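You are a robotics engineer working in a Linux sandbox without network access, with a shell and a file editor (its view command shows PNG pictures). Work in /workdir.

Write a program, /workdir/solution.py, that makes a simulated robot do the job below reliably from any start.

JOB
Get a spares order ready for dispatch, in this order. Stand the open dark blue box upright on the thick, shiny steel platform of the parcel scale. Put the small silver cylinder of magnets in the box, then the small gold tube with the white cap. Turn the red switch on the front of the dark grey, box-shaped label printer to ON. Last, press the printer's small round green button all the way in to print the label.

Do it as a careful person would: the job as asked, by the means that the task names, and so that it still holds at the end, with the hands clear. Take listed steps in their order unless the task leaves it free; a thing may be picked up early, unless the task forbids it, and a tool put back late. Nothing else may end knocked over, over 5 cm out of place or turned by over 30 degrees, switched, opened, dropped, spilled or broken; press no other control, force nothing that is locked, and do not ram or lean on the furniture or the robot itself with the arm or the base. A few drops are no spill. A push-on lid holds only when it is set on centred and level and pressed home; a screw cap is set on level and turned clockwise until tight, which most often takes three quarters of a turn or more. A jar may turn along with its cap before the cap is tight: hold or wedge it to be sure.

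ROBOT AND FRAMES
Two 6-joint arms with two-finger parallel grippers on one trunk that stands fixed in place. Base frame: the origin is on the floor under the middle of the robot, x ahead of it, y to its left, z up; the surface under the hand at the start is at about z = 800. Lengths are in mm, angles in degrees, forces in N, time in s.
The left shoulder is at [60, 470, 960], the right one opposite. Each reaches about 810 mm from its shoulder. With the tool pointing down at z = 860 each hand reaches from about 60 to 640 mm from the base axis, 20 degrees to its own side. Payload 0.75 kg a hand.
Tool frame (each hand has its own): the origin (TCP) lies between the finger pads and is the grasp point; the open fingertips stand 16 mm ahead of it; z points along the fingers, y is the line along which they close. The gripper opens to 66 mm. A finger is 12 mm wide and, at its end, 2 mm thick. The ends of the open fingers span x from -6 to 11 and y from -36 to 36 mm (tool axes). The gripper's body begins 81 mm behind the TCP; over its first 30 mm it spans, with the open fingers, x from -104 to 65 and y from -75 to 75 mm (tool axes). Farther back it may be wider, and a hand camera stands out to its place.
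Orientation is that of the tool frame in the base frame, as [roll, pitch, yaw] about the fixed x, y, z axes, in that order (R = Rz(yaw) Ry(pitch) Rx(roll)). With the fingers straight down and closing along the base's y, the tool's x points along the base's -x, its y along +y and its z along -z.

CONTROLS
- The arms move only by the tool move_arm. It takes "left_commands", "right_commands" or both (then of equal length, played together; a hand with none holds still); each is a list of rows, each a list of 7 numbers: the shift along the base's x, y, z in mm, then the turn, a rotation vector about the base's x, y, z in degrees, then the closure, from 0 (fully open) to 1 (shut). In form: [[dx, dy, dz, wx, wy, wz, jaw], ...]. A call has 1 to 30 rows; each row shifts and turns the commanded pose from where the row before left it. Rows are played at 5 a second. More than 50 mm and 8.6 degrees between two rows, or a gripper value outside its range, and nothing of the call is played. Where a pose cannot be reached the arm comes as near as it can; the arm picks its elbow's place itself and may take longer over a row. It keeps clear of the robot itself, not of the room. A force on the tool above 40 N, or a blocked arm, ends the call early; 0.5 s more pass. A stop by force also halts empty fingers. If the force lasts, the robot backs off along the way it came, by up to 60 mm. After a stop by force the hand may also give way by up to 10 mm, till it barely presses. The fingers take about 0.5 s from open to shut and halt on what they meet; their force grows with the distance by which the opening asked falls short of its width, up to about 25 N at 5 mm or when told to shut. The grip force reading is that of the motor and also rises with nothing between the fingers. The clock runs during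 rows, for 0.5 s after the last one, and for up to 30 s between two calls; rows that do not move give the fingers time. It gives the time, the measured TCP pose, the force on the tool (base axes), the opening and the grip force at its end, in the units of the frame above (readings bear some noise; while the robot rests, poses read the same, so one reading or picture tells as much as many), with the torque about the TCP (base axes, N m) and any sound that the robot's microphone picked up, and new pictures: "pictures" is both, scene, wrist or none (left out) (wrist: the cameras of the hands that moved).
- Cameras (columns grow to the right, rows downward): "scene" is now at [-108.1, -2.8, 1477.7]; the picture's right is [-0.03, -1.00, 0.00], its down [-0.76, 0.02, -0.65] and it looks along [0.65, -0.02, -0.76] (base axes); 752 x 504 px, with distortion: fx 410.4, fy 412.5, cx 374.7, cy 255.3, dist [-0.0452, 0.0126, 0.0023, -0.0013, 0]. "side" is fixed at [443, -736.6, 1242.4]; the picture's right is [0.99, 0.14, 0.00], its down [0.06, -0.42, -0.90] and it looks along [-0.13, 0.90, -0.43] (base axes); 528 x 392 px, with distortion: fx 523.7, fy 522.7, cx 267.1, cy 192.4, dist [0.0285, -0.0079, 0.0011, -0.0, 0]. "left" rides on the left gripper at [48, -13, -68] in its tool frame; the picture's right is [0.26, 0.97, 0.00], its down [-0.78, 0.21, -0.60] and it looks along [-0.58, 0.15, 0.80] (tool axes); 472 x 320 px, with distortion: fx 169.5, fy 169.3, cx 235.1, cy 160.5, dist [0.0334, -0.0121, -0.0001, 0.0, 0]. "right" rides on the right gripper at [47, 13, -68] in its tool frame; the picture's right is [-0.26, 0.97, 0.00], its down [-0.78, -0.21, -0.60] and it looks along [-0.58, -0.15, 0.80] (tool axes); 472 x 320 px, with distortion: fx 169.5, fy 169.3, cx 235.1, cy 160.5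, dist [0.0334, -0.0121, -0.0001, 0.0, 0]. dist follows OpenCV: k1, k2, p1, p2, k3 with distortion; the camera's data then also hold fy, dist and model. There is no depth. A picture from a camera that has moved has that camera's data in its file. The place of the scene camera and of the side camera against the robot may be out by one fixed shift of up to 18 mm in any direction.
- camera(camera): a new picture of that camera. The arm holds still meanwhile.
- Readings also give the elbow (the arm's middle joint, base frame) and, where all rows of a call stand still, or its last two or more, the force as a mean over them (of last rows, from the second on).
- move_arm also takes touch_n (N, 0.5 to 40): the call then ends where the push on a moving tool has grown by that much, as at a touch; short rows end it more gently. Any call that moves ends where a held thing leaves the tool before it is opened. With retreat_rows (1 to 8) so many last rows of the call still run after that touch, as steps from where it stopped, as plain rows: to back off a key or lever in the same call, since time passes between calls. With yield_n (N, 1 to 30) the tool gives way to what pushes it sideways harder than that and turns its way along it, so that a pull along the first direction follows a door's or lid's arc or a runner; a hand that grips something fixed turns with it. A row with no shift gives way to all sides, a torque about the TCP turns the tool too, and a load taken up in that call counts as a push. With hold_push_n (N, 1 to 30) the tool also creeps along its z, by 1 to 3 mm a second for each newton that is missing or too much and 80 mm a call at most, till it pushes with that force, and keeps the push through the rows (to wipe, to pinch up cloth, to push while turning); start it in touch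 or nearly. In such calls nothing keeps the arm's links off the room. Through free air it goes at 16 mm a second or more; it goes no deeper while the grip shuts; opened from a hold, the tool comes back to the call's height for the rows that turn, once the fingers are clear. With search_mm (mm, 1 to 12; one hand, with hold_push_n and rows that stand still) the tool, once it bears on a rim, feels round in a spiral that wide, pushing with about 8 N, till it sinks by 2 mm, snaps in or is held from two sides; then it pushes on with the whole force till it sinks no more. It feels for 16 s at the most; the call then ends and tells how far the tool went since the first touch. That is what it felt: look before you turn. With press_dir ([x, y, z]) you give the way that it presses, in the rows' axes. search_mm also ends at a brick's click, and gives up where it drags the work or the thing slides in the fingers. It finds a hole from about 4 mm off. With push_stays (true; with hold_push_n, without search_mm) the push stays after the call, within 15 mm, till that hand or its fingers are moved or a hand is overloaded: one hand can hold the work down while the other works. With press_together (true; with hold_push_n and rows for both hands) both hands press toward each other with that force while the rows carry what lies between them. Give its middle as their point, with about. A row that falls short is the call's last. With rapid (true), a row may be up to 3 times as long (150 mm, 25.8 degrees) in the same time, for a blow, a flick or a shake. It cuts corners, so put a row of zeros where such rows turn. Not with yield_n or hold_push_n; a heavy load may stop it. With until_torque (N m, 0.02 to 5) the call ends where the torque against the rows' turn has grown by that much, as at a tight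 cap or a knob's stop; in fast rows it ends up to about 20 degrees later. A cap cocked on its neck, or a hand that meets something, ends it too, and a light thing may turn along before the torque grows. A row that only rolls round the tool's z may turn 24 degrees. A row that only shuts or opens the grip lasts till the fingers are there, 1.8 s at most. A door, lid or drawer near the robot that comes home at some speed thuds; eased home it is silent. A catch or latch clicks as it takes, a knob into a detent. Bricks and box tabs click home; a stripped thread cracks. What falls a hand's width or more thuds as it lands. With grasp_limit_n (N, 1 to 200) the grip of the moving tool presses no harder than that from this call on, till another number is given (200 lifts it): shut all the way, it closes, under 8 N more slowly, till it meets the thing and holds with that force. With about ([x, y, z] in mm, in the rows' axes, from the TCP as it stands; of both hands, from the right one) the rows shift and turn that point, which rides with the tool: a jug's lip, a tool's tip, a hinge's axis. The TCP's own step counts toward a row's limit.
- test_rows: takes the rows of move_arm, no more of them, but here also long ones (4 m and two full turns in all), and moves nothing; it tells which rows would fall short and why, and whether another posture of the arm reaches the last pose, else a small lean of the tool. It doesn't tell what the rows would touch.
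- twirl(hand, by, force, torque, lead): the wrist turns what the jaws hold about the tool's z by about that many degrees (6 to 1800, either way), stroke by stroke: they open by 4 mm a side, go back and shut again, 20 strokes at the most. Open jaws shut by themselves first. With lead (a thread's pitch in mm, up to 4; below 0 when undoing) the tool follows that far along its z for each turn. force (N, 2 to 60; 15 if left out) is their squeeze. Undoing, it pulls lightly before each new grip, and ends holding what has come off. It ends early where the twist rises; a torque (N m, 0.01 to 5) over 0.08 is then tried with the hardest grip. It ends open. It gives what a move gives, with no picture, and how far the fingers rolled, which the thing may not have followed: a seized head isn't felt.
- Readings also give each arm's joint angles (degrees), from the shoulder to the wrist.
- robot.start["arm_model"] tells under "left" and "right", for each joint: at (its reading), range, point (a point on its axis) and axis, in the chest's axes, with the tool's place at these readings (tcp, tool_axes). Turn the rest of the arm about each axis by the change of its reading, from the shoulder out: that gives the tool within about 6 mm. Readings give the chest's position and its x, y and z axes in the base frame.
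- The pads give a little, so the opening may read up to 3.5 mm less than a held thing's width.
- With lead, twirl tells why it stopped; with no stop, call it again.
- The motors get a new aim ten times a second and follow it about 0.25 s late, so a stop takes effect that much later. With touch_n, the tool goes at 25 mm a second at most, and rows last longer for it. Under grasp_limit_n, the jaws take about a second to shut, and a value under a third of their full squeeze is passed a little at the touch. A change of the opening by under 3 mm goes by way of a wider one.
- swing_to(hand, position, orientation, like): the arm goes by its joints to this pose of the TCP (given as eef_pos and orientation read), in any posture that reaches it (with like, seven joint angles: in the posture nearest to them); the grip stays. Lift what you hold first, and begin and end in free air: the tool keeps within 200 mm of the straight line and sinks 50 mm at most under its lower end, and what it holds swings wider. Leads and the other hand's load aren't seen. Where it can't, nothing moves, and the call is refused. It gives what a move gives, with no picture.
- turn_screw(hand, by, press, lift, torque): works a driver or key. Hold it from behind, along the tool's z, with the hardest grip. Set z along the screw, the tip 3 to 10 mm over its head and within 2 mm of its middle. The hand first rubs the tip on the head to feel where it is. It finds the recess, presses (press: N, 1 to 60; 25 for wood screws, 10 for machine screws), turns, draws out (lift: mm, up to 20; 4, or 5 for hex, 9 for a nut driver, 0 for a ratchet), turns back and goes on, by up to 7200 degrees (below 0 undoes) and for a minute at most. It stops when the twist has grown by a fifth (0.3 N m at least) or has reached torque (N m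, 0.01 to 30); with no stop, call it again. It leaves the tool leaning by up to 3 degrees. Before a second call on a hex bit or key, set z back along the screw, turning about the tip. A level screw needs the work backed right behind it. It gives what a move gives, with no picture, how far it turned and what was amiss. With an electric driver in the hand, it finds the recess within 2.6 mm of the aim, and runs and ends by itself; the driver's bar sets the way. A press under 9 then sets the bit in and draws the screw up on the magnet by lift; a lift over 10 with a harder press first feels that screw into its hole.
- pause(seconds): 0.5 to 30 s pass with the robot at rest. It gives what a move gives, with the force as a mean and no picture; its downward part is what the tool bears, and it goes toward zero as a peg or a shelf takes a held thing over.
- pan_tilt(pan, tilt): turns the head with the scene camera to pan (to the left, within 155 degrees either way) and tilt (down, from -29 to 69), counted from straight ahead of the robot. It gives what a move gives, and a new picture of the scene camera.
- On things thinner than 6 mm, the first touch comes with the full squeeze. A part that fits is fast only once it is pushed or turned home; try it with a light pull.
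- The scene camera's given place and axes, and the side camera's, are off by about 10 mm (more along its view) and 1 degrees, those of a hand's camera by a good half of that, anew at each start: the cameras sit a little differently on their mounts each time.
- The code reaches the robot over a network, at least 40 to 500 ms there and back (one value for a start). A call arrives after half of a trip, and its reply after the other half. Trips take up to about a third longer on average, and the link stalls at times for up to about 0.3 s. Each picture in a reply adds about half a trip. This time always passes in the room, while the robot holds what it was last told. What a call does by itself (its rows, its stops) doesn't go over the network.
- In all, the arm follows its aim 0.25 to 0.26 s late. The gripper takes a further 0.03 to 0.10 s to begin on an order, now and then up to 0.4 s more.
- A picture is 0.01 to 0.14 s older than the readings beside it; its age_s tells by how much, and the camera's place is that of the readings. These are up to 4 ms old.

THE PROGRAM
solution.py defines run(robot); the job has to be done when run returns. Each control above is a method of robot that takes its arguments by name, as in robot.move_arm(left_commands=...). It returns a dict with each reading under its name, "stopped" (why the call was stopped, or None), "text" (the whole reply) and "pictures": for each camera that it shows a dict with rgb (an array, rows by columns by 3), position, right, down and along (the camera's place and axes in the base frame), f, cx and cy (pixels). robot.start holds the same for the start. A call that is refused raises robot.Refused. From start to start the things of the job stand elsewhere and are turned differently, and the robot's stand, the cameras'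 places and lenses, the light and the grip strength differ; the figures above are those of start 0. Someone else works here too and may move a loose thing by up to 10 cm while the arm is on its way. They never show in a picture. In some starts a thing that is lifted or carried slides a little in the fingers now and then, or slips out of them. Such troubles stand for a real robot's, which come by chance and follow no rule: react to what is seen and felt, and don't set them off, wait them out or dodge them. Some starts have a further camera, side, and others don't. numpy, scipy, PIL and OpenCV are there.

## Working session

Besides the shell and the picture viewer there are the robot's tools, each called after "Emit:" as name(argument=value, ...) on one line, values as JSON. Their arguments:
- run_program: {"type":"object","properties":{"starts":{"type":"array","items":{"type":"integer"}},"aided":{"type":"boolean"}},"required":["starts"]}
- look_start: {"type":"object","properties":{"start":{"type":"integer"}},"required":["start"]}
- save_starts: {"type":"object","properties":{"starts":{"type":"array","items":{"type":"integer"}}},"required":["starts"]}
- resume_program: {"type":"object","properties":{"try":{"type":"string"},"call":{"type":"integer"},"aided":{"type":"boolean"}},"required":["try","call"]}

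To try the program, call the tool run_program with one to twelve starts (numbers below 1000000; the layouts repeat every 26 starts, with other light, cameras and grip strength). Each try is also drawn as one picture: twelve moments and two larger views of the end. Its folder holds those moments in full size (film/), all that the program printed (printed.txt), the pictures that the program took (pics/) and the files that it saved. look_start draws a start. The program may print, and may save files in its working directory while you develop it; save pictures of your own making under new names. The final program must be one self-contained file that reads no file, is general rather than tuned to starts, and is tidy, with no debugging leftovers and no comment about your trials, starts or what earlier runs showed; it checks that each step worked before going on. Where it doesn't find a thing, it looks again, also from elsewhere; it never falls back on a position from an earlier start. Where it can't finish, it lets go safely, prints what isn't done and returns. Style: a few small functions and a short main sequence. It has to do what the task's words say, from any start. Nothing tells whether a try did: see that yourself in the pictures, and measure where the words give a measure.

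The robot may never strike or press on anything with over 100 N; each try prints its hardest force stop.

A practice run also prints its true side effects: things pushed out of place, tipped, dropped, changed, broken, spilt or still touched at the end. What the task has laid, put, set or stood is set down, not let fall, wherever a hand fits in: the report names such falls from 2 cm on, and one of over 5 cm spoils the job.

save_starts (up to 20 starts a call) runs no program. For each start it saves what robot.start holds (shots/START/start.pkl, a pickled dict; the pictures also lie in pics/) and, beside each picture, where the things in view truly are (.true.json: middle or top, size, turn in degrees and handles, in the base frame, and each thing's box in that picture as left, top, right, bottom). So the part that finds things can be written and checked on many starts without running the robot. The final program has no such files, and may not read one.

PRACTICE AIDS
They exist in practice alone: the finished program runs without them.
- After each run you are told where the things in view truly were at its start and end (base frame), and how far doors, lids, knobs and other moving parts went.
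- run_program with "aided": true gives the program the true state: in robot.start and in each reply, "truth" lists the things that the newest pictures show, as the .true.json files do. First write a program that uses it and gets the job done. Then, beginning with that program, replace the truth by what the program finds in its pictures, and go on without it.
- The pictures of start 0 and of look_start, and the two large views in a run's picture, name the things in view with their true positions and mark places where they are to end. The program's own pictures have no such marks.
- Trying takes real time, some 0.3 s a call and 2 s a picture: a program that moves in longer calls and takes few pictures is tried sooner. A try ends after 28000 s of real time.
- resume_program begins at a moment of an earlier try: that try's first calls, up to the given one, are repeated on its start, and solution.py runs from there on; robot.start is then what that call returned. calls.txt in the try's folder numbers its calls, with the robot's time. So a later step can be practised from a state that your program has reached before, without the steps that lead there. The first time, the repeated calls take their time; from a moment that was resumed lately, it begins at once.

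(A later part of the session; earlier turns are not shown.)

Emit:
run_program(starts=[5,19,22,4])

```text
start 5: the program ran to its end; ended at 488 s after 323 calls; force stops 0; side effects: none; picture: runs/012_start5/film.png
truly, at the start (base frame, mm): box base middle [484.0, -105.0, 822.0], turned -37.0 degrees; parcel scale platform top [550.0, 200.0, 859.0], turned -90.0 degrees; magnet stack middle [307.0, -342.0, 820.0], turned -40.0 degrees; eyelet refill tube middle [348.0, 22.0, 825.0], turned 3.0 degrees; label printer power switch middle [587.0, -218.0, 875.0], turned to 0.0 degrees (shut 0.0, open 90.0); label printer print button middle [590.0, -340.0, 860.0], slid to -0.0 (shut 0.0, open 5.0); sample carton middle [430.0, 670.0, 875.0], turned -88.0 degrees; sample carton middle [750.0, 670.0, 875.0], turned -92.0 degrees; label printer lid middle [705.0, -270.0, 918.0], turned to -0.0 degrees (shut 0.0, open 100.0); dispatch bench labels drawer middle [441.0, 350.0, 681.0], slid to 0.0 (shut 0.0, open 328.0)
truly, at the end (base frame, mm): box base middle [485.0, 173.0, 883.0], turned -86.0 degrees; parcel scale platform top [550.0, 200.0, 859.0], turned -90.0 degrees; magnet stack middle [481.0, 142.0, 883.0], turned -12.0 degrees; eyelet refill tube middle [480.0, 204.0, 888.0], turned -84.0 degrees; label printer power switch middle [587.0, -218.0, 875.0], turned to 0.0 degrees (shut 0.0, open 90.0); label printer print button middle [590.0, -340.0, 860.0], slid to -0.0 (shut 0.0, open 5.0); sample carton middle [430.0, 670.0, 875.0], turned -88.0 degrees; parcel scale pan middle [550.0, 200.0, 854.0], slid to 1.4 (shut -2.0, open 10.0); dispatch bench labels drawer middle [441.0, 350.0, 681.0], slid to 0.0 (shut 0.0, open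 328.0); parcel scale middle [578.0, 200.0, 1000.0], turned -90.0 degrees; parcel scale power switch middle [702.0, 290.0, 1149.0], turned to 0.0 degrees (shut 0.0, open 90.0)
truly, parts that move: label printer power switch turns from 0 (shut) to 90 (open) degrees: 0 at the start, 0 to 0 on the way, 0 at the end; label printer print button slides from 0 (shut) to 5 (open) mm: -0 at the start, -0 to -0 on the way, -0 at the end; label printer lid turns from 0 (shut) to 100 (open) degrees: -0 at the start, -0 to -0 on the way, -0 at the end; dispatch bench labels drawer slides from 0 (shut) to 328 (open) mm: 0 at the start, 0 to 0 on the way, 0 at the end; parcel scale pan slides from -2 (shut) to 10 (open) mm: 1.2 at the start, 1.2 to 3.2 on the way, 1.4 at the end; parcel scale power switch turns from 0 (shut) to 90 (open) degrees: 0 at the start, 0 to 0 on the way, 0 at the end; parcel scale tare button slides from 0 (shut) to 5 (open) mm: -0 at the start, -0 to -0 on the way, -0 at the end
Setback: the tube not seen in the box
Setback: could not find the tube
Setback: could not find the tube
Setback: no way to grasp the tube
Setback: no way to grasp the tube
Not done: put the tube in the box; switch the printer on; print the label

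start 19: the program ran to its end; ended at 316 s after 252 calls; force stops 0; side effects: none; picture: runs/012_start19/film.png
truly, at the start (base frame, mm): box base middle [381.0, -73.0, 822.0], turned -155.0 degrees; parcel scale platform top [550.0, 300.0, 859.0], turned -90.0 degrees; magnet stack middle [493.0, -95.0, 820.0], turned -119.0 degrees; eyelet refill tube middle [334.0, 149.0, 825.0], turned 79.0 degrees; label printer power switch middle [587.0, -118.0, 875.0], turned to 0.0 degrees (shut 0.0, open 90.0); label printer print button middle [590.0, -240.0, 860.0], slid to -0.0 (shut 0.0, open 5.0); parcel scale pan middle [550.0, 300.0, 854.0], slid to 1.2 (shut -2.0, open 10.0); parcel scale middle [578.0, 300.0, 1000.0], turned -90.0 degrees; parcel scale tare button middle [705.0, 200.0, 1159.0], slid to -0.0 (shut 0.0, open 5.0); label printer lid middle [705.0, -170.0, 918.0], turned to -0.0 degrees (shut 0.0, open 100.0)
truly, at the end (base frame, mm): box base middle [473.0, 310.0, 883.0], turned 95.0 degrees; parcel scale platform top [550.0, 300.0, 859.0], turned -90.0 degrees; magnet stack middle [475.0, 282.0, 883.0], turned -159.0 degrees; eyelet refill tube middle [474.0, 343.0, 888.0], turned -9.0 degrees; label printer power switch middle [587.0, -118.0, 875.0], turned to 90.0 degrees (shut 0.0, open 90.0); label printer print button middle [590.0, -240.0, 860.0], slid to -0.0 (shut 0.0, open 5.0); parcel scale pan middle [550.0, 300.0, 854.0], slid to 1.4 (shut -2.0, open 10.0); parcel scale middle [578.0, 300.0, 1000.0], turned -90.0 degrees; dispatch bench labels drawer middle [441.0, 450.0, 681.0], slid to 0.0 (shut 0.0, open 328.0); sample carton middle [430.0, 770.0, 875.0], turned -88.0 degrees; parcel scale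 power switch middle [702.0, 390.0, 1149.0], turned to 0.0 degrees (shut 0.0, open 90.0)
truly, parts that move: label printer power switch turns from 0 (shut) to 90 (open) degrees: 0 at the start, 0 to 90 on the way, 90 at the end; label printer print button slides from 0 (shut) to 5 (open) mm: -0 at the start, -0 to 5 on the way, -0 at the end; parcel scale pan slides from -2 (shut) to 10 (open) mm: 1.2 at the start, 1.2 to 3.1 on the way, 1.4 at the end; parcel scale tare button slides from 0 (shut) to 5 (open) mm: -0 at the start, -0 to -0 on the way, -0 at the end; label printer lid turns from 0 (shut) to 100 (open) degrees: -0 at the start, -0 to -0 on the way, -0 at the end; dispatch bench labels drawer slides from 0 (shut) to 328 (open) mm: 0 at the start, 0 to 0 on the way, 0 at the end; parcel scale power switch turns from 0 (shut) to 90 (open) degrees: 0 at the start, 0 to 0 on the way, 0 at the end; code scanner power switch turns from 0 (shut) to 90 (open) degrees: 0 at the start, 0 to 0 on the way, 0 at the end
Setback: the tube not seen in the box
The order is packed and its label printed.

start 22: the program ran to its end; ended at 106 s after 54 calls; force stops 0; side effects: none; picture: runs/012_start22/film.png
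truly, at the start (base frame, mm): box base middle [451.0, -71.0, 822.0], turned 155.0 degrees; parcel scale platform top [550.0, 200.0, 859.0], turned -90.0 degrees; magnet stack middle [489.0, -173.0, 820.0], turned -118.0 degrees; eyelet refill tube middle [320.0, 51.0, 825.0], turned -8.0 degrees; label printer power switch middle [587.0, -218.0, 875.0], turned to 0.0 degrees (shut 0.0, open 90.0); label printer print button middle [590.0, -340.0, 860.0], slid to -0.0 (shut 0.0, open 5.0); parcel scale pan middle [550.0, 200.0, 854.0], slid to 1.2 (shut -2.0, open 10.0); parcel scale middle [578.0, 200.0, 1000.0], turned -90.0 degrees; label printer lid middle [705.0, -270.0, 918.0], turned to -0.0 degrees (shut 0.0, open 100.0); parcel scale tare button middle [705.0, 100.0, 1159.0], slid to -0.0 (shut 0.0, open 5.0); parcel scale power switch middle [702.0, 290.0, 1149.0], turned to 0.0 degrees (shut 0.0, open 90.0)
truly, at the end (base frame, mm): box base middle [451.0, -71.0, 822.0], turned 155.0 degrees; parcel scale platform top [550.0, 200.0, 859.0], turned -90.0 degrees; magnet stack middle [489.0, -173.0, 820.0], turned -118.0 degrees; eyelet refill tube middle [320.0, 51.0, 825.0], turned -8.0 degrees; label printer power switch middle [587.0, -218.0, 875.0], turned to 0.0 degrees (shut 0.0, open 90.0); label printer print button middle [590.0, -340.0, 860.0], slid to -0.0 (shut 0.0, open 5.0); parcel scale pan middle [550.0, 200.0, 854.0], slid to 1.2 (shut -2.0, open 10.0); parcel scale middle [578.0, 200.0, 1000.0], turned -90.0 degrees; parcel scale tare button middle [705.0, 100.0, 1159.0], slid to -0.0 (shut 0.0, open 5.0)
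truly, parts that move: label printer power switch turns from 0 (shut) to 90 (open) degrees: 0 at the start, 0 to 0 on the way, 0 at the end; label printer print button slides from 0 (shut) to 5 (open) mm: -0 at the start, -0 to -0 on the way, -0 at the end; parcel scale pan slides from -2 (shut) to 10 (open) mm: 1.2 at the start, 1.2 to 1.2 on the way, 1.2 at the end; label printer lid turns from 0 (shut) to 100 (open) degrees: -0 at the start, -0 to -0 on the way, -0 at the end; parcel scale tare button slides from 0 (shut) to 5 (open) mm: -0 at the start, -0 to -0 on the way, -0 at the end; parcel scale power switch turns from 0 (shut) to 90 (open) degrees: 0 at the start, 0 to 0 on the way, 0 at the end; dispatch bench labels drawer slides from 0 (shut) to 328 (open) mm: 0 at the start, 0 to 0 on the way, 0 at the end
Setback: no way to grasp the box
Setback: no way to grasp the box
Setback: no way to grasp the box
Setback: no way to grasp the box
Setback: no way to grasp the box
Not done: stand the box on the scale; put the magnets in the box; put the tube in the box; switch the printer on; print the label

start 4: the program ran to its end; ended at 356 s after 230 calls; force stops 0; side effects: none; picture: runs/012_start4/film.png
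truly, at the start (base frame, mm): box base middle [278.0, -144.0, 822.0], turned 94.0 degrees; parcel scale platform top [500.0, 200.0, 859.0], turned -90.0 degrees; magnet stack middle [371.0, -175.0, 820.0], turned -114.0 degrees; eyelet refill tube middle [236.0, 135.0, 825.0], turned -8.0 degrees; label printer power switch middle [537.0, -218.0, 875.0], turned to 0.0 degrees (shut 0.0, open 90.0); label printer print button middle [540.0, -340.0, 860.0], slid to -0.0 (shut 0.0, open 5.0); parcel scale pan middle [500.0, 200.0, 854.0], slid to 1.2 (shut -2.0, open 10.0); parcel scale middle [528.0, 200.0, 1000.0], turned -90.0 degrees; parcel scale tare button middle [655.0, 100.0, 1159.0], slid to -0.0 (shut 0.0, open 5.0); label printer lid middle [655.0, -270.0, 918.0], turned to -0.0 degrees (shut 0.0, open 100.0); parcel scale power switch middle [652.0, 290.0, 1149.0], turned to 0.0 degrees (shut 0.0, open 90.0)
truly, at the end (base frame, mm): box base middle [418.0, 211.0, 883.0], turned 87.0 degrees; parcel scale platform top [500.0, 200.0, 859.0], turned -90.0 degrees; magnet stack middle [420.0, 176.0, 883.0], turned -142.0 degrees; eyelet refill tube middle [420.0, 237.0, 888.0], turned -39.0 degrees; label printer power switch middle [537.0, -218.0, 875.0], turned to 90.0 degrees (shut 0.0, open 90.0); label printer print button middle [540.0, -340.0, 860.0], slid to -0.0 (shut 0.0, open 5.0); sample carton middle [380.0, 670.0, 875.0], turned -88.0 degrees; parcel scale pan middle [500.0, 200.0, 854.0], slid to 1.4 (shut -2.0, open 10.0); parcel scale middle [528.0, 200.0, 1000.0], turned -90.0 degrees; parcel scale power switch middle [652.0, 290.0, 1149.0], turned to 0.0 degrees (shut 0.0, open 90.0); dispatch bench labels drawer middle [391.0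, 350.0, 681.0], slid to 0.0 (shut 0.0, open 328.0); label printer lid middle [655.0, -270.0, 918.0], turned to -0.0 degrees (shut 0.0, open 100.0)
truly, parts that move: label printer power switch turns from 0 (shut) to 90 (open) degrees: 0 at the start, 0 to 90 on the way, 90 at the end; label printer print button slides from 0 (shut) to 5 (open) mm: -0 at the start, -0 to 5 on the way, -0 at the end; parcel scale pan slides from -2 (shut) to 10 (open) mm: 1.2 at the start, 1.2 to 3.5 on the way, 1.4 at the end; parcel scale tare button slides from 0 (shut) to 5 (open) mm: -0 at the start, -0 to -0 on the way, -0 at the end; label printer lid turns from 0 (shut) to 100 (open) degrees: -0 at the start, -0 to -0 on the way, -0 at the end; parcel scale power switch turns from 0 (shut) to 90 (open) degrees: 0 at the start, 0 to 0 on the way, 0 at the end; dispatch bench labels drawer slides from 0 (shut) to 328 (open) mm: 0 at the start, 0 to 0 on the way, 0 at the end; code scanner power switch turns from 0 (shut) to 90 (open) degrees: 0 at the start, 0 to 0 on the way, 0 at the end
The order is packed and its label printed.
```

```bash
cd /workdir; cat dev/sol.py | sed -n 1,400p
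```

```text
"""Pack a spares order on the parcel scale, switch the label printer on and print the label.

The head camera finds the things roughly. A hand's own camera guides the last stretch, since the
arms' readings are off. Lengths are in mm, angles in degrees, forces in N.
"""
import contextlib
import itertools
from collections import namedtuple

import cv2
import numpy as np
from numpy.linalg import norm
from scipy.ndimage import map_coordinates
from scipy.spatial.transform import Rotation

UP = np.array([0.0, 0.0, 1.0])
BENCH = 800.0
PLATFORM_TOP = BENCH + 59
HALF = {'box': (70, 50, 22.5), 'magnets': (9, 9, 20), 'tube': (8, 8, 25),
        'platform': (140, 160, 0), 'plate': (0, 39, 39), 'button': (5, 11, 11)}
HELD_WIDTH = {'box': (0.9, 6), 'magnets': (14.5, 20), 'tube': (13, 18)}
OPENING = {'box': 30, 'magnets': 42, 'tube': 42}
SWITCH_HEIGHT = BENCH + 75
KNOB_FRONT = np.array([-26, 0, 0])      # from the middle of the yellow plate behind the switch
BUTTON = np.array([-12, -122, -15])     # likewise
WIDE_OPEN = 66
REACH, HAND_LENGTH = 598, 200           # shoulder to wrist, wrist to grasp point
HANGING = [12, -25, 0, 113, 0, 91, 12]  # postures of the right arm
FLIPPED = [35, 0, 0, 110, 60, -40, -40]


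class Setback(Exception):
    """A step did not go as planned."""


# ---------------------------------------------------------------- geometry

def turn(axes, angles):
    return Rotation.from_euler(axes, angles, degrees=True)


def tool(yaw=0, tilt=0):
    """Fingers down, then swung out by tilt toward the heading yaw."""
    return turn('yz', [180 - tilt, yaw])


def wrap(angle, period=360):
    return (angle + period / 2) % period - period / 2


def heading(vector):
    return np.degrees(np.arctan2(vector[1], vector[0]))


class Solid(namedtuple('Solid', 'pos yaw half lean', defaults=[(0, 0)])):
    """A block or rod: its middle, turn about the vertical, half sizes and seeming roll and pitch."""

    def at(self, offset):
        return self.pos + turn('z', self.yaw).apply(offset)

    def gap(self, points, axes=3):
        """How far outside each point lies; with two axes, as seen from above."""
        return (abs(turn('z', -self.yaw).apply(points - self.pos)) - self.half)[..., :axes].max(axis=-1)


class Grasp(namedtuple('Grasp', 'offset yaw tilt')):
    """The place and turn of a hand against the thing that it holds."""

    def pose(self, thing, height=0):
        return thing.at(self.offset) + height * UP, tool(thing.yaw + self.yaw, self.tilt)


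def block(half, n=2):
    return np.array(list(itertools.product(np.linspace(-1, 1, n), repeat=3))) * half


def rod(half):
    rims = [(end, np.cos(a), np.sin(a)) for end in (-1, 1) for a in np.arange(16) * np.pi / 8]
    return np.roll(rims, np.argmax(abs(half - np.median(half))), axis=1) * half


def fingers(width):
    """Points on each of the two fingers, in the tool's frame."""
    one = np.array([(x, width / 2 + y, 16 - back) for back in (0, 10, 20, 35, 50, 70)
                    for x in (-6 - 0.4 * back, 0, 6 + 0.35 * back) for y in (0, 3 + 0.35 * back)])
    return np.array([one, one * (1, -1, 1)])


def hand(width):
    body = list(itertools.product((-104, -50, 0, 40), (-75, -25, 25, 75), [-81]))
    camera = [(x, y, z) for x, z in ((45, -50), (65, -68)) for y in (-25, 0, 25)]
    return np.vstack([*fingers(width), body, camera])


# ---------------------------------------------------------------- pictures

def ramp(x, low, high):
    return np.clip((x - low) / (high - low), 0, 1)


def blur(image, sigma):
    return cv2.GaussianBlur(image, (0, 0), sigma)


def sample(image, pixels):
    return map_coordinates(image, [pixels[..., 1], pixels[..., 0]], order=1)


def paint(size, pixels):
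    """The mask of the convex hull of some pixels."""
    return cv2.fillConvexPoly(np.zeros(size, np.uint8), cv2.convexHull(np.int32(16 * pixels)), 1, shift=4)


def blobs(mask, least):
    """The middles of a mask's patches, the largest first."""
    _, _, stats, middles = cv2.connectedComponentsWithStats(np.uint8(mask))
    return [middles[i] for i in np.argsort(-stats[:, 4]) if i and stats[i, 4] >= least]


class View:
    """A picture as maps of brightness and of log colour ratios, with its camera."""

    def __init__(self, picture, shift=(0, 0, 0), hiding=()):
        self.axes = np.array([picture[k] for k in ('right', 'down', 'along')])
        self.pos = picture['position'] + np.dot(shift, self.axes)
        self.lens = np.array([[picture['f'], 0, picture['cx']], [0, picture['fy'], picture['cy']], [0, 0, 1]])
        self.dist = np.float64(picture['dist'])
        r, g, b = np.log(blur(np.float32(picture['rgb']), 0.8) + 8).transpose(2, 0, 1)
        self.light, self.red, self.blue = np.exp(g), r - g, b - g
        self.warm = r - b - np.percentile((r - b)[g >= np.percentile(g, 60)], 25)  # zero on the bench
        self.clear = np.ones_like(g)
        for points in hiding:
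            self.clear[cv2.dilate(paint(g.shape, self.pixels(points)), np.ones((5, 5))) > 0] = 0

    def pixels(self, points):
        c = (points - self.pos) @ self.axes.T
        flat = c[..., :2] / np.maximum(c[..., 2:], 5)
        r2 = np.minimum((flat ** 2).sum(axis=-1, keepdims=True), 3)
        return flat * (1 + self.dist[0] * r2 + self.dist[1] * r2 ** 2) @ self.lens[:2, :2] + self.lens[:2, 2]

    def on_plane(self, pixel, point, normal=UP):
        ray = np.append(cv2.undistortPoints(np.float64([pixel]), self.lens, self.dist), 1) @ self.axes
        return self.pos + ray * ((point - self.pos) @ normal) / (ray @ normal)

    def scale(self, point):
        return self.lens[0, 0] / max((point - self.pos) @ self.axes[2], 40)


def maximise(score, spread):
    """Cross-entropy search round zero, with a slight liking for small values."""
    rng, mean, cov = np.random.default_rng(0), np.zeros(len(spread)), np.eye(len(spread))
    for _ in range(20):
        x = rng.multivariate_normal(mean, cov, 150)
        top = x[np.argsort(0.002 * (x ** 2).sum(axis=1) - score(x * spread))[:20]]
        cov = 0.4 * cov + 0.6 * (top - mean).T @ (top - mean) / len(top)
        mean = top.mean(axis=0)
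    return mean * spread


def fit(view, cue, shape, guess, spread):
    """Shift and turn a solid till its silhouette covers a patch of the cue: (overlap, solid)."""
    window = np.clip(view.pixels(guess.pos + block(np.add(max(guess.half), spread[:3]))), 0, cue.shape[::-1])
    corner, zoom = window.min(axis=0), 160 / (np.ptp(window, axis=0) + 1)
    cue, clear = (cv2.warpAffine(image, np.c_[np.diag(zoom), -zoom * corner], (160, 160))
                  for image in (cue * view.clear, view.clear))
    gain, points = 2 * cue - clear, shape(guess.half)

    def silhouettes(x):
        axes = turn('xyz', x[:, 3:] + [0, 0, guess.yaw]).as_matrix()
        pixels = view.pixels(guess.pos + x[:, None, :3] + points @ axes.transpose(0, 2, 1))
        return [paint(cue.shape, p) for p in (pixels - corner) * zoom]

    area = silhouettes(np.zeros((1, 6)))[0].sum() + 1.0
    change = maximise(lambda x: [np.vdot(gain, mask) / area for mask in silhouettes(x)], spread)
    inside = silhouettes(change[None])[0]
    around = cv2.dilate(inside, np.ones((21, 21))) - inside
    overlap = np.vdot(cue, inside) / (np.vdot(clear, inside) + np.vdot(cue, around) + 0.05 * area)
    return overlap, Solid(guess.pos + change[:3], guess.yaw + change[5], guess.half, tuple(change[3:5]))


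def best(rated, least=-np.inf):
    rating, choice = max(rated, key=lambda pair: pair[0], default=(least, None))
    return choice if rating > least else None


def darkness(view):
    return ramp(view.light, 130, 50) * ramp(view.blue, 0.17, 0.07)


def camera_shift(view, pos, rot, dark):
    """How far a hand camera sits from its given place, told by the edges of the open fingers."""
    tip = np.array([(-16.5, 36.6, -14), (-5.75, 33, 16), (5.75, 33, 16), (10.2, 47.5, -9)])
    tips = pos + np.array([tip, tip[::-1] * (1, -1, 1)]) @ rot.as_matrix().T
    points = np.linspace(tips[:, :-1], tips[:, 1:], 10)[1:-1]
    along = np.diff(view.pixels(tips), axis=1)
    inward = along[..., ::-1] * (-1, 1) / norm(along, axis=2, keepdims=True)

    def contrast(shifts):
        pixels = view.pixels(points - (shifts @ view.axes)[:, None, None, None])
        steps = [sample(dark, pixels + k * inward) - sample(dark, pixels - k * inward) for k in (1, 2, 4, 8)]
        return np.mean(steps, axis=(0, 2, 3, 4))

    return maximise(contrast, (7, 7, 10))


# ---------------------------------------------------------------- finding things

def find_platform(view):
    cue = ramp(view.warm, 0.03, 0.1) * ramp(view.warm, 0.4, 0.3) * ramp(view.light, 70, 90)
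    patches = cv2.erode(np.uint8(blur(cue, 1.5) > 0.6), np.ones((15, 15)))
    places = [view.on_plane(p, PLATFORM_TOP * UP) for p in blobs(patches, 1000)]
    return best([fit(view, cue, block, Solid(p, 0, HALF['platform']), (35, 35, 0.2, 0.3, 0.3, 8))
                 for p in places if 300 < p[0] < 900 and p[1] > -100], 0.5)


def find_printer(view):
    """The plate of that red switch which has a green button beside it."""
    knobs = [view.on_plane(p, SWITCH_HEIGHT * UP) for p in blobs(view.red > 0.55, 30)]
    buttons = [view.on_plane(p, (SWITCH_HEIGHT + BUTTON[2]) * UP)
               for p in blobs((view.red < -0.4) & (view.blue < -0.2), 20)]
    pair = best([(-norm(button - knob - BUTTON * (0, 1, 1)), (knob, button))
                 for knob in knobs for button in buttons], -40)
    if pair:
        knob = Solid(pair[0], heading(pair[0] - pair[1]) - 90, HALF['plate'])
        return knob._replace(pos=knob.at(-KNOB_FRONT / 2))


def find_plate(view, guess):
    cue = cv2.morphologyEx(ramp(view.warm, 0.3, 0.7), cv2.MORPH_CLOSE, np.ones((9, 9)))
    return best([fit(view, cue, block, guess, (25, 30, 30, 4, 3, 3))], 0.75)


def find_button(view, guess):
    cue = ramp(view.red, -0.2, -0.5) * ramp(view.blue, -0.08, -0.2)
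    return best([fit(view, cue, rod, guess, (2, 15, 15, 0.1, 2, 2))], 0.55)


def pointer_angle(view, plate):
    """Where the white line on the knob points, clockwise from straight up: ON is 45."""
    white = ramp(view.warm, 0.7, 0.2)

    def whiteness(x):
        line = np.multiply.outer(np.linspace(4, 16, 7), turn('x', x[:, :1]).apply(UP)) + x * (0, 1, 1)
        pixels = view.pixels(plate.at(KNOB_FRONT + line.reshape(-1, 3)))
        return sample(white, pixels).reshape(7, -1).mean(axis=0)

    return wrap(maximise(whiteness, (45, 1, 1))[0] - plate.lean[0])


def support(view, pixel, half, platform):
    """Where a thing seen at this pixel is, resting on the platform or else on the bench."""
    high = view.on_plane(pixel, (PLATFORM_TOP + half[2]) * UP)
    return high if platform.gap(high, 2) < 0 else view.on_plane(pixel, (BENCH + half[2]) * UP)


def find_box(view, platform, guess=None):
    cue, spread = ramp(view.blue, 0.03, 0.17), (30, 30, 1, 2, 2, 30)
    places = [support(view, p, HALF['box'], platform) for p in blobs(cue > 0.7, 300)[:2]]
    anywhere = (fit(view, cue, block, Solid(p, yaw, HALF['box']), spread)
                for p in places if norm(p[:2]) < 900 for yaw in (0, 60, 120))
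    expected = guess and best([fit(view, cue, block, guess, (20, 20, 1, 2, 2, 6))], 0.8)
    return expected or best(anywhere, 0.65)


def rod_cue(view, floor, span):
    """What tells a small metal rod from the bench, the platform or the box's floor under it."""
    if floor < PLATFORM_TOP - 20:
        cue = ramp(view.warm, 0.025, 0.1)
    elif floor < PLATFORM_TOP + 2:
        odd = abs(view.light / (cv2.medianBlur(np.uint8(view.light / 1.1), span) * 1.1) - 1)
        cue = np.float32(ramp(blur(odd, span / 40), 0.04, 0.14) * (view.blue < 0.03))
    else:
        cue = cv2.morphologyEx(ramp(view.blue, 0.14, 0.04), cv2.MORPH_TOPHAT, np.ones((span, span)))
    return np.minimum(*(cv2.morphologyEx(cue * view.clear, cv2.MORPH_TOPHAT, np.ones(line))
                        for line in ((1, span), (span, 1))))


def looks_like(view, name, thing):
    """Gold tells the tube from the magnets."""
    gold = (view.red - view.blue)[paint(view.red.shape, view.pixels(thing.at(rod(thing.half)))) > 0]
    return (gold > 0.22).sum() > 0.04 * gold.size if name == 'tube' else (gold > 0.34).sum() < 0.04 * gold.size


def find_rod(view, name, near, allowed):
    """The magnets or the tube, standing or lying at an allowed place on the floor through near."""
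    radius, _, length = HALF[name]
    size, lying = radius * view.scale(near + length * UP), (length, radius, radius)
    window = np.ones((2 * int(2.2 * size) + 1,) * 2)
    cue = rod_cue(view, near[2], 2 * len(window) + 1)
    spots = blur(cue, size)
    rows, columns = np.nonzero((spots == cv2.dilate(spots, window)) & (spots > 0.12))
    peaks = [p for p in np.c_[columns, rows][np.argsort(-spots[rows, columns])]
             if allowed(view.on_plane(p, near + 15 * UP))]
    fits = []
    for peak, (yaw, half) in itertools.product(peaks[:4], [(0, HALF[name]), (0, lying), (90, lying)]):
        guess = Solid(view.on_plane(peak, near + half[2] * UP), yaw, half)
        overlap, thing = fit(view, cue, rod, guess, (10, 10, 0, 1, 1, 45 * (half == lying)))
        if looks_like(view, name, thing):
            fits.append((overlap + (half == lying) * (0.02 if size > 6 else -0.06), thing))
    return best(fits, 0.4)


def find_loose_rod(view, name, world):
    platform, box = world['platform'], world.get('box')
    printer = obstacles(world)['printer']

    def on_bench(p):
        seen_high = view.on_plane(view.pixels(p), (PLATFORM_TOP - 15) * UP)
        return (-300 < p[0] - platform.pos[0] < 150 and abs(p[1]) < 480
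                and printer.gap(p, 2) > 30 and platform.gap(seen_high, 2) > 8)

    def on_platform(p):
        sight = np.linspace(p, view.on_plane(view.pixels(p), (PLATFORM_TOP + 55) * UP), 5)
        return platform.gap(p, 2) < -12 and not (box and box.gap(sight, 2).min() < 8)

    return (find_rod(view, name, np.array([350, 0, BENCH]), on_bench)
            or find_rod(view, name, np.append(platform.pos[:2], PLATFORM_TOP), on_platform))


def find_packed_rod(view, name, box):
    return find_rod(view, name, np.append(box.pos[:2], PLATFORM_TOP + 4), lambda p: box.gap(p, 2) < 0)


def find_again(view, name, world):
    """A closer sight of a thing that is roughly known."""
    old = world[name]
    if name == 'box':
        new = find_box(view, world['platform'], old)
    else:
        new = find_rod(view, name, old.pos - old.half[2] * UP, lambda p: norm(p - old.pos) < 70)
    if not new:
        raise Setback(f'lost sight of the {name}')
    return new._replace(yaw=old.yaw + wrap(new.yaw - old.yaw, 180))


# ---------------------------------------------------------------- the arms

class Arm:
    def __init__(self, robot, side):
        self.robot, self.side, self.opening = robot, side, WIDE_OPEN
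        self.shoulder = np.add(robot.start['chest position'], robot.start['arm_model'][side]['point'][1])
        self.home = np.array([280, 0.9 * self.shoulder[1], BENCH + 260])
        self.aim, self.dark, self.shift = tool(), 1.0, np.zeros(3)
        self.look()

    def read(self, reply):
        self.reply, self.width = reply, reply[f'{self.side}_width']
        self.pos, angles, self.force, self.torque = (
            np.array(reply[f'{self.side}_{k}']) for k in ('eef_pos', 'orientation', 'force', 'ft_torque'))
        self.rot, self.clicked = turn('xyz', angles), 'click' in reply.get('heard', '')

    def play(self, step, count, **options):
        """Repeat a step; true if a touch that was watched for ended it."""
        row = [*map(float, step), 1 - self.opening / WIDE_OPEN]
        for left in range(count, 0, -30):
            self.read(self.robot.move_arm(**{f'{self.side}_commands': [row] * min(left, 30)}, **options))
            why = self.reply['stopped']
            if why and 'asked' not in why:
                raise Setback(why)
            if why:
                return True
        return False

    def move(self, pos, rot=None, within=10, step=25, **options):
        """Go straight to a pose, making up for the soft joints; true if a touch ended it."""
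        self.aim = self.aim if rot is None else rot
        inward = turn('z', heading(self.wrist(pos, self.aim))).apply([-1, 0, 0])
        pos = pos + inward * max(0, -self.slack(pos, self.aim))
        for _ in range(8):
            gap = np.r_[pos - self.pos, (self.aim * self.rot.inv()).as_rotvec(degrees=True)]
            count = int(max(norm(gap[:3]) / step, norm(gap[3:]) / 6)) + 1
            if self.play(gap / count, count, **options):
                return True
            if norm(pos - self.pos) < within:
                break
        return False

    def swing(self, pos, rot, posture):
        self.aim = rot
        self.read(self.robot.swing_to(hand=self.side, position=pos.tolist(), like=posture,
                                      orientation=rot.as_euler('xyz', degrees=True).tolist()))

    def grip(self, opening):
        self.opening = opening
        self.play(np.zeros(6), 2)

    def look(self):
        self.play(np.zeros(6), 1, pictures='wrist')
        picture = self.reply['pictures'][self.side]
        if self.opening == WIDE_OPEN:
            view = View(picture)
            self.dark = np.minimum(self.dark, darkness(view))
            self.shift = camera_shift(view, self.pos, self.rot, self.dark)
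        return View(picture, self.shift, self.pos + fingers(self.width) @ self.rot.as_matrix().T)

    def wrist(self, pos, rot):
        return pos - rot.apply(HAND_LENGTH * UP) - self.shoulder

    def slack(self, pos, rot):
        """How much farther out than this pose the arm reaches."""
```

```bash
cd /workdir; cat dev/sol.py | sed -n 401,900p
```

```text
        wrist = self.wrist(pos, rot)
        return np.sqrt(REACH ** 2 - wrist[2] ** 2) - norm(wrist[:2])

    def reaches(self, grasp, thing, spare=0):
        pos, rot = grasp.pose(thing, 65)
        roll = wrap(thing.yaw + grasp.yaw - heading(pos - self.shoulder))
        return abs(roll) < 100 and self.slack(pos, rot) > spare

    def lower(self, pos, stage):
        """Sink to pos by short stages, or till the hand or its load is felt to land."""
        for _ in range(int((self.pos[2] - pos[2]) / stage) + 12):
            height = self.pos[2]
            self.move(np.append(pos[:2], max(pos[2], height - stage)), within=np.inf)
            if norm(self.pos - pos) < 2 or (height - self.pos[2] < stage / 2 and self.force[2] > 13):
                break

    def withdraw(self):
        """Let go, and draw the fingers clear before they open wide."""
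        self.grip(self.opening or min(WIDE_OPEN, self.width + 20))
        back = self.rot.apply(-UP)
        self.move(self.pos + 70 * (UP if back[2] > 0.7 else back), self.rot, step=12)
        self.grip(WIDE_OPEN)

    def park(self):
        if norm(self.pos - self.home) > 50:
            self.move(np.append(self.pos[:2], max(self.pos[2], BENCH + 160)), within=25)
            self.move(self.home, tool(), step=35, within=40)


# ---------------------------------------------------------------- planning

def obstacles(world):
    platform, plate = world['platform'], world['plate']
    return {**world, 'platform': Solid(platform.at([28, 0, -30]), platform.yaw, (188, 170, 30)),
            'plate': Solid(plate.at(KNOB_FRONT / 2), plate.yaw, (13, 20, 20)),
            'printer': Solid(plate.at([105, -52, 0]), plate.yaw, (105, 100, 75)),
            'tray': Solid(plate.at([-42, -52, -62]), plate.yaw, (43, 57, 13))}


def clearance(points, name, world):
    return np.min([solid.gap(points) for other, solid in obstacles(world).items() if other != name], axis=0)


def grasps(name, thing):
    """The ways to hold a thing, with their costs: a box by a wall, a rod across its axis."""
    if name == 'box':
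        for wall, along, side, tilt in itertools.product(range(4), (0, -0.2, 0.2, -0.4, 0.4), (90, -90), range(0, 33, 8)):
            out, shift = thing.half[wall % 2] - 1, along * thing.half[1 - wall % 2]
            offset = turn('z', 90 * wall).apply([out, shift, 8])
            yield tilt + abs(shift) + out / 2, Grasp(offset, 90 * wall + side, tilt)
    elif thing.half == HALF[name]:
        for yaw, tilt in itertools.product(range(0, 360, 15), (0, 8, 16)):
            yield abs(tilt - 4), Grasp((thing.half[2] - 13) * UP, yaw, tilt)
    else:
        for yaw, skew, tilt in itertools.product((0, 180), (0, -20, 20), (0, 8, 16)):
            yield tilt + abs(skew), Grasp((17 - thing.half[2]) * UP, yaw + skew, tilt)


def best_grasp(arm, name, world, spare=0):
    """The handiest grasp that keeps the hand clear of the other things."""
    thing, shape, rated = world[name], hand(OPENING[name]), []
    for cost, grasp in grasps(name, thing):
        if arm.reaches(grasp, thing, spare):
            pos, rot = grasp.pose(thing)
            room = clearance(pos + rot.apply(shape), name, world).min()
            roll = abs(wrap(thing.yaw + grasp.yaw - heading(pos - arm.shoulder)))
            change = np.degrees((rot * arm.rot.inv()).magnitude())
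            if room > 0:
                rated.append((-cost - 0.1 * (roll + change) - 4 * max(0, 20 - room), grasp))
    return best(rated)


def relay_spot(left, right, name, world, grasp):
    """A free place on the bench where the right hand can leave a thing for the left one."""
    thing, rated = world[name], []
    for x, y, spin in itertools.product(range(-230, -60, 20), range(-140, 100, 20), (0, 30, 60, -30)):
        spot = Solid(np.array([world['platform'].pos[0] + x, y, thing.pos[2]]), thing.yaw + spin, thing.half)
        pos, rot = grasp.pose(spot)
        body = spot.at(block(spot.half, 7))
        if right.reaches(grasp, spot) and body[:, 0].min() > world['platform'].pos[0] - 265:
            room = clearance(np.vstack([body, pos + rot.apply(hand(OPENING[name]))]), name, world).min()
            far = max(0, 40 - left.slack(spot.pos + 70 * UP, tool()))
            rated.append((min(room, 60) - 0.5 * far - 0.05 * abs(spin) - 0.1 * abs(x + 180), room, spot))
    for _, room, spot in sorted(rated, key=lambda r: -r[0])[:40]:
        if room > 12 and best_grasp(left, name, {**world, name: spot}, 35):
            return spot
    raise Setback(f'no room to pass the {name} to the left hand')


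def scale_spot(arm, platform, grasp):
    """The box's place on the platform: clear of the display, and in reach for filling."""
    middle = platform.at([-40, 0, HALF['box'][2]])
    middle[1] += np.clip(norm((middle - arm.shoulder)[:2]) - 530, 0, 40)
    hand_yaw = -90 if wrap(grasp.yaw, 180) == 0 else 0
    return Solid(middle, platform.yaw + hand_yaw - grasp.yaw, HALF['box'])


# ---------------------------------------------------------------- handling

def pick(arm, name, world):
    """Home in on a thing and take it. Gives the grasp, and the world as this arm finds it."""
    for height, drift in (90, 60), (65, 30), (42, 12):
        grasp, expected = best_grasp(arm, name, world), world[name]
        if not grasp:
            raise Setback(f'no way to grasp the {name}')
        arm.move(*grasp.pose(world[name], height), within=drift / 4)
        seen = find_again(arm.look(), name, world)
        shift = (seen.at(grasp.offset) - world[name].at(grasp.offset)) * (1, 1, 0)
        if norm(shift) > drift:
            raise Setback(f'the {name} moved')
        world = {**{k: s._replace(pos=s.pos + shift) for k, s in world.items()}, name: seen}
    if seen.half != expected.half:
        raise Setback(f'unsure whether the {name} stands or lies')
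    pos, arm.aim = grasp.pose(seen)
    arm.grip(OPENING[name])
    arm.lower(pos, 8)
    if norm(arm.pos - pos) > 7:
        raise Setback(f'the fingers met something above the {name}')
    arm.grip(0)
    check_hold(arm, name)
    return grasp, world


def check_hold(arm, name):
    if not HELD_WIDTH[name][0] < arm.width < HELD_WIDTH[name][1]:
        raise Setback(f'no good hold of the {name}')


def carry(arm, pos, rot):
    """Lift the load to the height of pos and go there, turning it only on the second half."""
    arm.move(np.append(arm.pos[:2], pos[2]), within=6, step=15)
    halfway = (arm.pos + pos) / 2
    arm.move(halfway, within=np.inf, step=20)
    arm.move(pos, rot, within=5, step=20)


def set_down(arm, name, pos, rot):
    arm.move(np.append(pos[:2], arm.pos[2]), rot, within=4)
    arm.lower(pos + 16 * UP, 10)
    arm.lower(pos - 10 * UP, 4)
    arm.withdraw()


def over_box(box):
    """From here the hand camera sees the whole box."""
    yaw = wrap(box.yaw + 60, 180) - 60
    return box._replace(yaw=yaw).at([-30, 0, 85]), yaw


def put_in_box(arm, name, world, grasp):
    box, half = world['box'], world[name].half
    vantage, yaw = over_box(box)
    carry(arm, vantage, tool(yaw, grasp.tilt))
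    for _ in range(3):
        seen = find_again(arm.look(), 'box', {**world, 'box': box})
        box, moved = seen, norm(seen.pos - box.pos)
        vantage, yaw = over_box(box)
        if moved < 20:
            break
        arm.move(vantage, tool(yaw, grasp.tilt))
    slot = box._replace(yaw=yaw).at([30 if name == 'magnets' else -30, 0, 0])
    slot[2] = PLATFORM_TOP + 4 + half[2]
    set_down(arm, name, *grasp.pose(Solid(slot, yaw - grasp.yaw, half)))


def aim_at_plate(arm, plate, offset, rot):
    """Bring the hand to a place before the switch's plate, and find the plate from there."""
    arm.move(plate.at(offset), rot, within=5)
    view = arm.look()
    seen = find_plate(view, plate)
    if not seen:
        raise Setback('lost sight of the switch')
    return seen._replace(yaw=plate.yaw), pointer_angle(view, seen)


def turn_knob(arm, plate, angle):
    """Pinch the knob's bar, short of its hub, and roll the hand till the knob is at its stop."""
    rot = tool(plate.yaw, 75) * turn('z', angle + plate.lean[0])
    for back, opening in (65, WIDE_OPEN), (32, 36):
        arm.grip(opening)
        plate, _ = aim_at_plate(arm, plate, KNOB_FRONT + [-back, 0, back / 5], rot)
    for back in 5, 9, 13:
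        arm.move(plate.at(KNOB_FRONT + [-back, 0, 2]), within=1.5, step=5)
        arm.grip(0)
        if arm.width < 17:
            break
        arm.grip(36)
    if not 7 < arm.width < 17:
        raise Setback('no good hold of the switch')
    axis = arm.rot.apply(UP)
    arm.play(np.r_[0, 0, 0, axis] * max(2, 25 - angle) / 16, 16)
    free = arm.torque
    for _ in range(14):
        clicked = arm.clicked
        arm.play(np.r_[0, 0, 0, axis] * 3, 1)
        if clicked or (free - arm.torque) @ axis > 0.45:
            break
    arm.withdraw()


class Job:
    def __init__(self, robot):
        self.robot, self.left, self.right = robot, Arm(robot, 'left'), Arm(robot, 'right')
        self.arm = self.left

    def views(self):
        """Pictures of the bench: from the head, then from each hand."""
        self.left.park()
        self.right.park()
        for pan, tilt in (0, 50), (20, 58), (-20, 58):
            yield View(self.robot.pan_tilt(pan=pan, tilt=tilt)['pictures']['scene'])
        for arm in self.left, self.right:
            for share in 0.6, 0.1:
                arm.move(arm.home * (1, share, 1))
                view = arm.look()
                arm.park()
                yield view

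    def survey(self, *wanted):
        """Where the things are, looking on till the wanted ones are found."""
        world = {}
        for view in self.views():
            finders = {'platform': lambda: find_platform(view), 'plate': lambda: find_printer(view),
                       'box': lambda: find_box(view, world['platform']),
                       'magnets': lambda: find_loose_rod(view, 'magnets', world),
                       'tube': lambda: find_loose_rod(view, 'tube', world)}
            for name, find in finders.items():
                found = world.get(name) or find()
                if found:
                    world[name] = found
                elif name in ('platform', 'plate'):
                    break
            if {'plate', *wanted} <= set(world):
                return world
        raise Setback('could not find the ' + ', '.join({'platform', 'plate', *wanted} - set(world)))

    def let_go(self):
        arm = self.arm
        for _ in range(3):
            with contextlib.suppress(Setback, self.robot.Refused):
                if arm.opening == 0 and arm.width > 0.9 and arm.rot.apply(UP)[2] < -0.7:
                    arm.lower(np.append(arm.pos[:2], BENCH + 15), 6)
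                if norm(arm.pos - arm.home) > 50:
                    arm.withdraw()
                return

    def take(self, name, world):
        """Get a thing into the left hand, by way of the right one if it is too far off."""
        if not best_grasp(self.left, name, world, 20):
            self.arm = self.right
            grasp, world = pick(self.right, name, world)
            spot = relay_spot(self.left, self.right, name, world, grasp)
            carry(self.right, *grasp.pose(spot, 70))
            set_down(self.right, name, *grasp.pose(spot))
            world = self.survey('box', name)
        self.arm = self.left
        return pick(self.left, name, world)

    def box_on_scale(self):
        world = self.survey('box')
        box = world['box']
        return world['platform'].gap(box.at(block(box.half)), 2).max() < 0

    def stand_box(self):
        if not self.box_on_scale():
            world = self.survey('box')
            grasp, _ = self.take('box', world)
            spot = scale_spot(self.left, world['platform'], grasp)
            carry(self.left, *grasp.pose(spot, 35))
            set_down(self.left, 'box', *grasp.pose(spot))
        if not self.box_on_scale():
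            raise Setback('the box is not on the platform')

    def packed(self, name, world):
        self.arm = self.left
        vantage, yaw = over_box(world['box'])
        self.left.move(vantage + 25 * UP, tool(yaw))
        view = self.left.look()
        return find_packed_rod(view, name, find_again(view, 'box', world))

    def pack(self, name):
        world = self.survey('box')
        if name not in world:
            if self.packed(name, world):
                return
            world = self.survey('box', name)
        grasp, world = self.take(name, world)
        put_in_box(self.left, name, world, grasp)
        if not self.packed(name, world):
            raise Setback(f'the {name} not seen in the box')

    def switch_on(self):
        arm = self.arm = self.right
        if norm(arm.pos - arm.home) < 50:
            self.plate = self.survey()['plate']
            arm.look()
            arm.swing(self.plate.at([-150, -50, 100]), tool(self.plate.yaw, 60), FLIPPED)
        for _ in range(3):
            self.plate, angle = aim_at_plate(arm, self.plate, [-120, -10, 50], tool(self.plate.yaw, 62))
            if angle > 33:
                return
            turn_knob(arm, self.plate, angle)
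        raise Setback('the switch does not turn')

    def print_label(self):
        arm = self.arm = self.right
        button = Solid(self.plate.at(BUTTON), self.plate.yaw, HALF['button'])
        for back, opening in (85, WIDE_OPEN), (45, 30):
            arm.grip(opening)
            arm.move(button.at([-back, 0, back / 4]), tool(self.plate.yaw, 60), within=back / 15)
            button = find_button(arm.look(), button._replace(yaw=self.plate.yaw))
            if not button:
                raise Setback('lost sight of the button')
        arm.grip(0)
        arm.move(button.at([-30, 0, 8]), within=2)
        push = np.r_[turn('z', self.plate.yaw).apply([3, 0, 0]), 0, 0, 0]
        felt = clicked = False
        for _ in range(5):
            felt = arm.play(push, 6, touch_n=14)
            clicked |= arm.clicked
            if felt and clicked:
                break
        arm.withdraw()
        if not (felt and clicked):
            raise Setback('the button did not go all the way in')
        arm.move(self.plate.at([-150, -50, 100]))
        arm.swing(arm.home, tool(), HANGING)

    def attempt(self, step, tries):
        for _ in range(tries):
            try:
                step()
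                return True
            except (Setback, self.robot.Refused) as trouble:
                print(f'Setback: {trouble}')
                self.let_go()
        return False


def run(robot):
    job = Job(robot)
    steps = {'stand the box on the scale': job.stand_box,
             'put the magnets in the box': lambda: job.pack('magnets'),
             'put the tube in the box': lambda: job.pack('tube'),
             'switch the printer on': job.switch_on,
             'print the label': job.print_label}
    for done, step in enumerate(steps.values()):
        if not job.attempt(step, 5):
            print('Not done: ' + '; '.join(list(steps)[done:]))
            return
    print('The order is packed and its label printed.')
```

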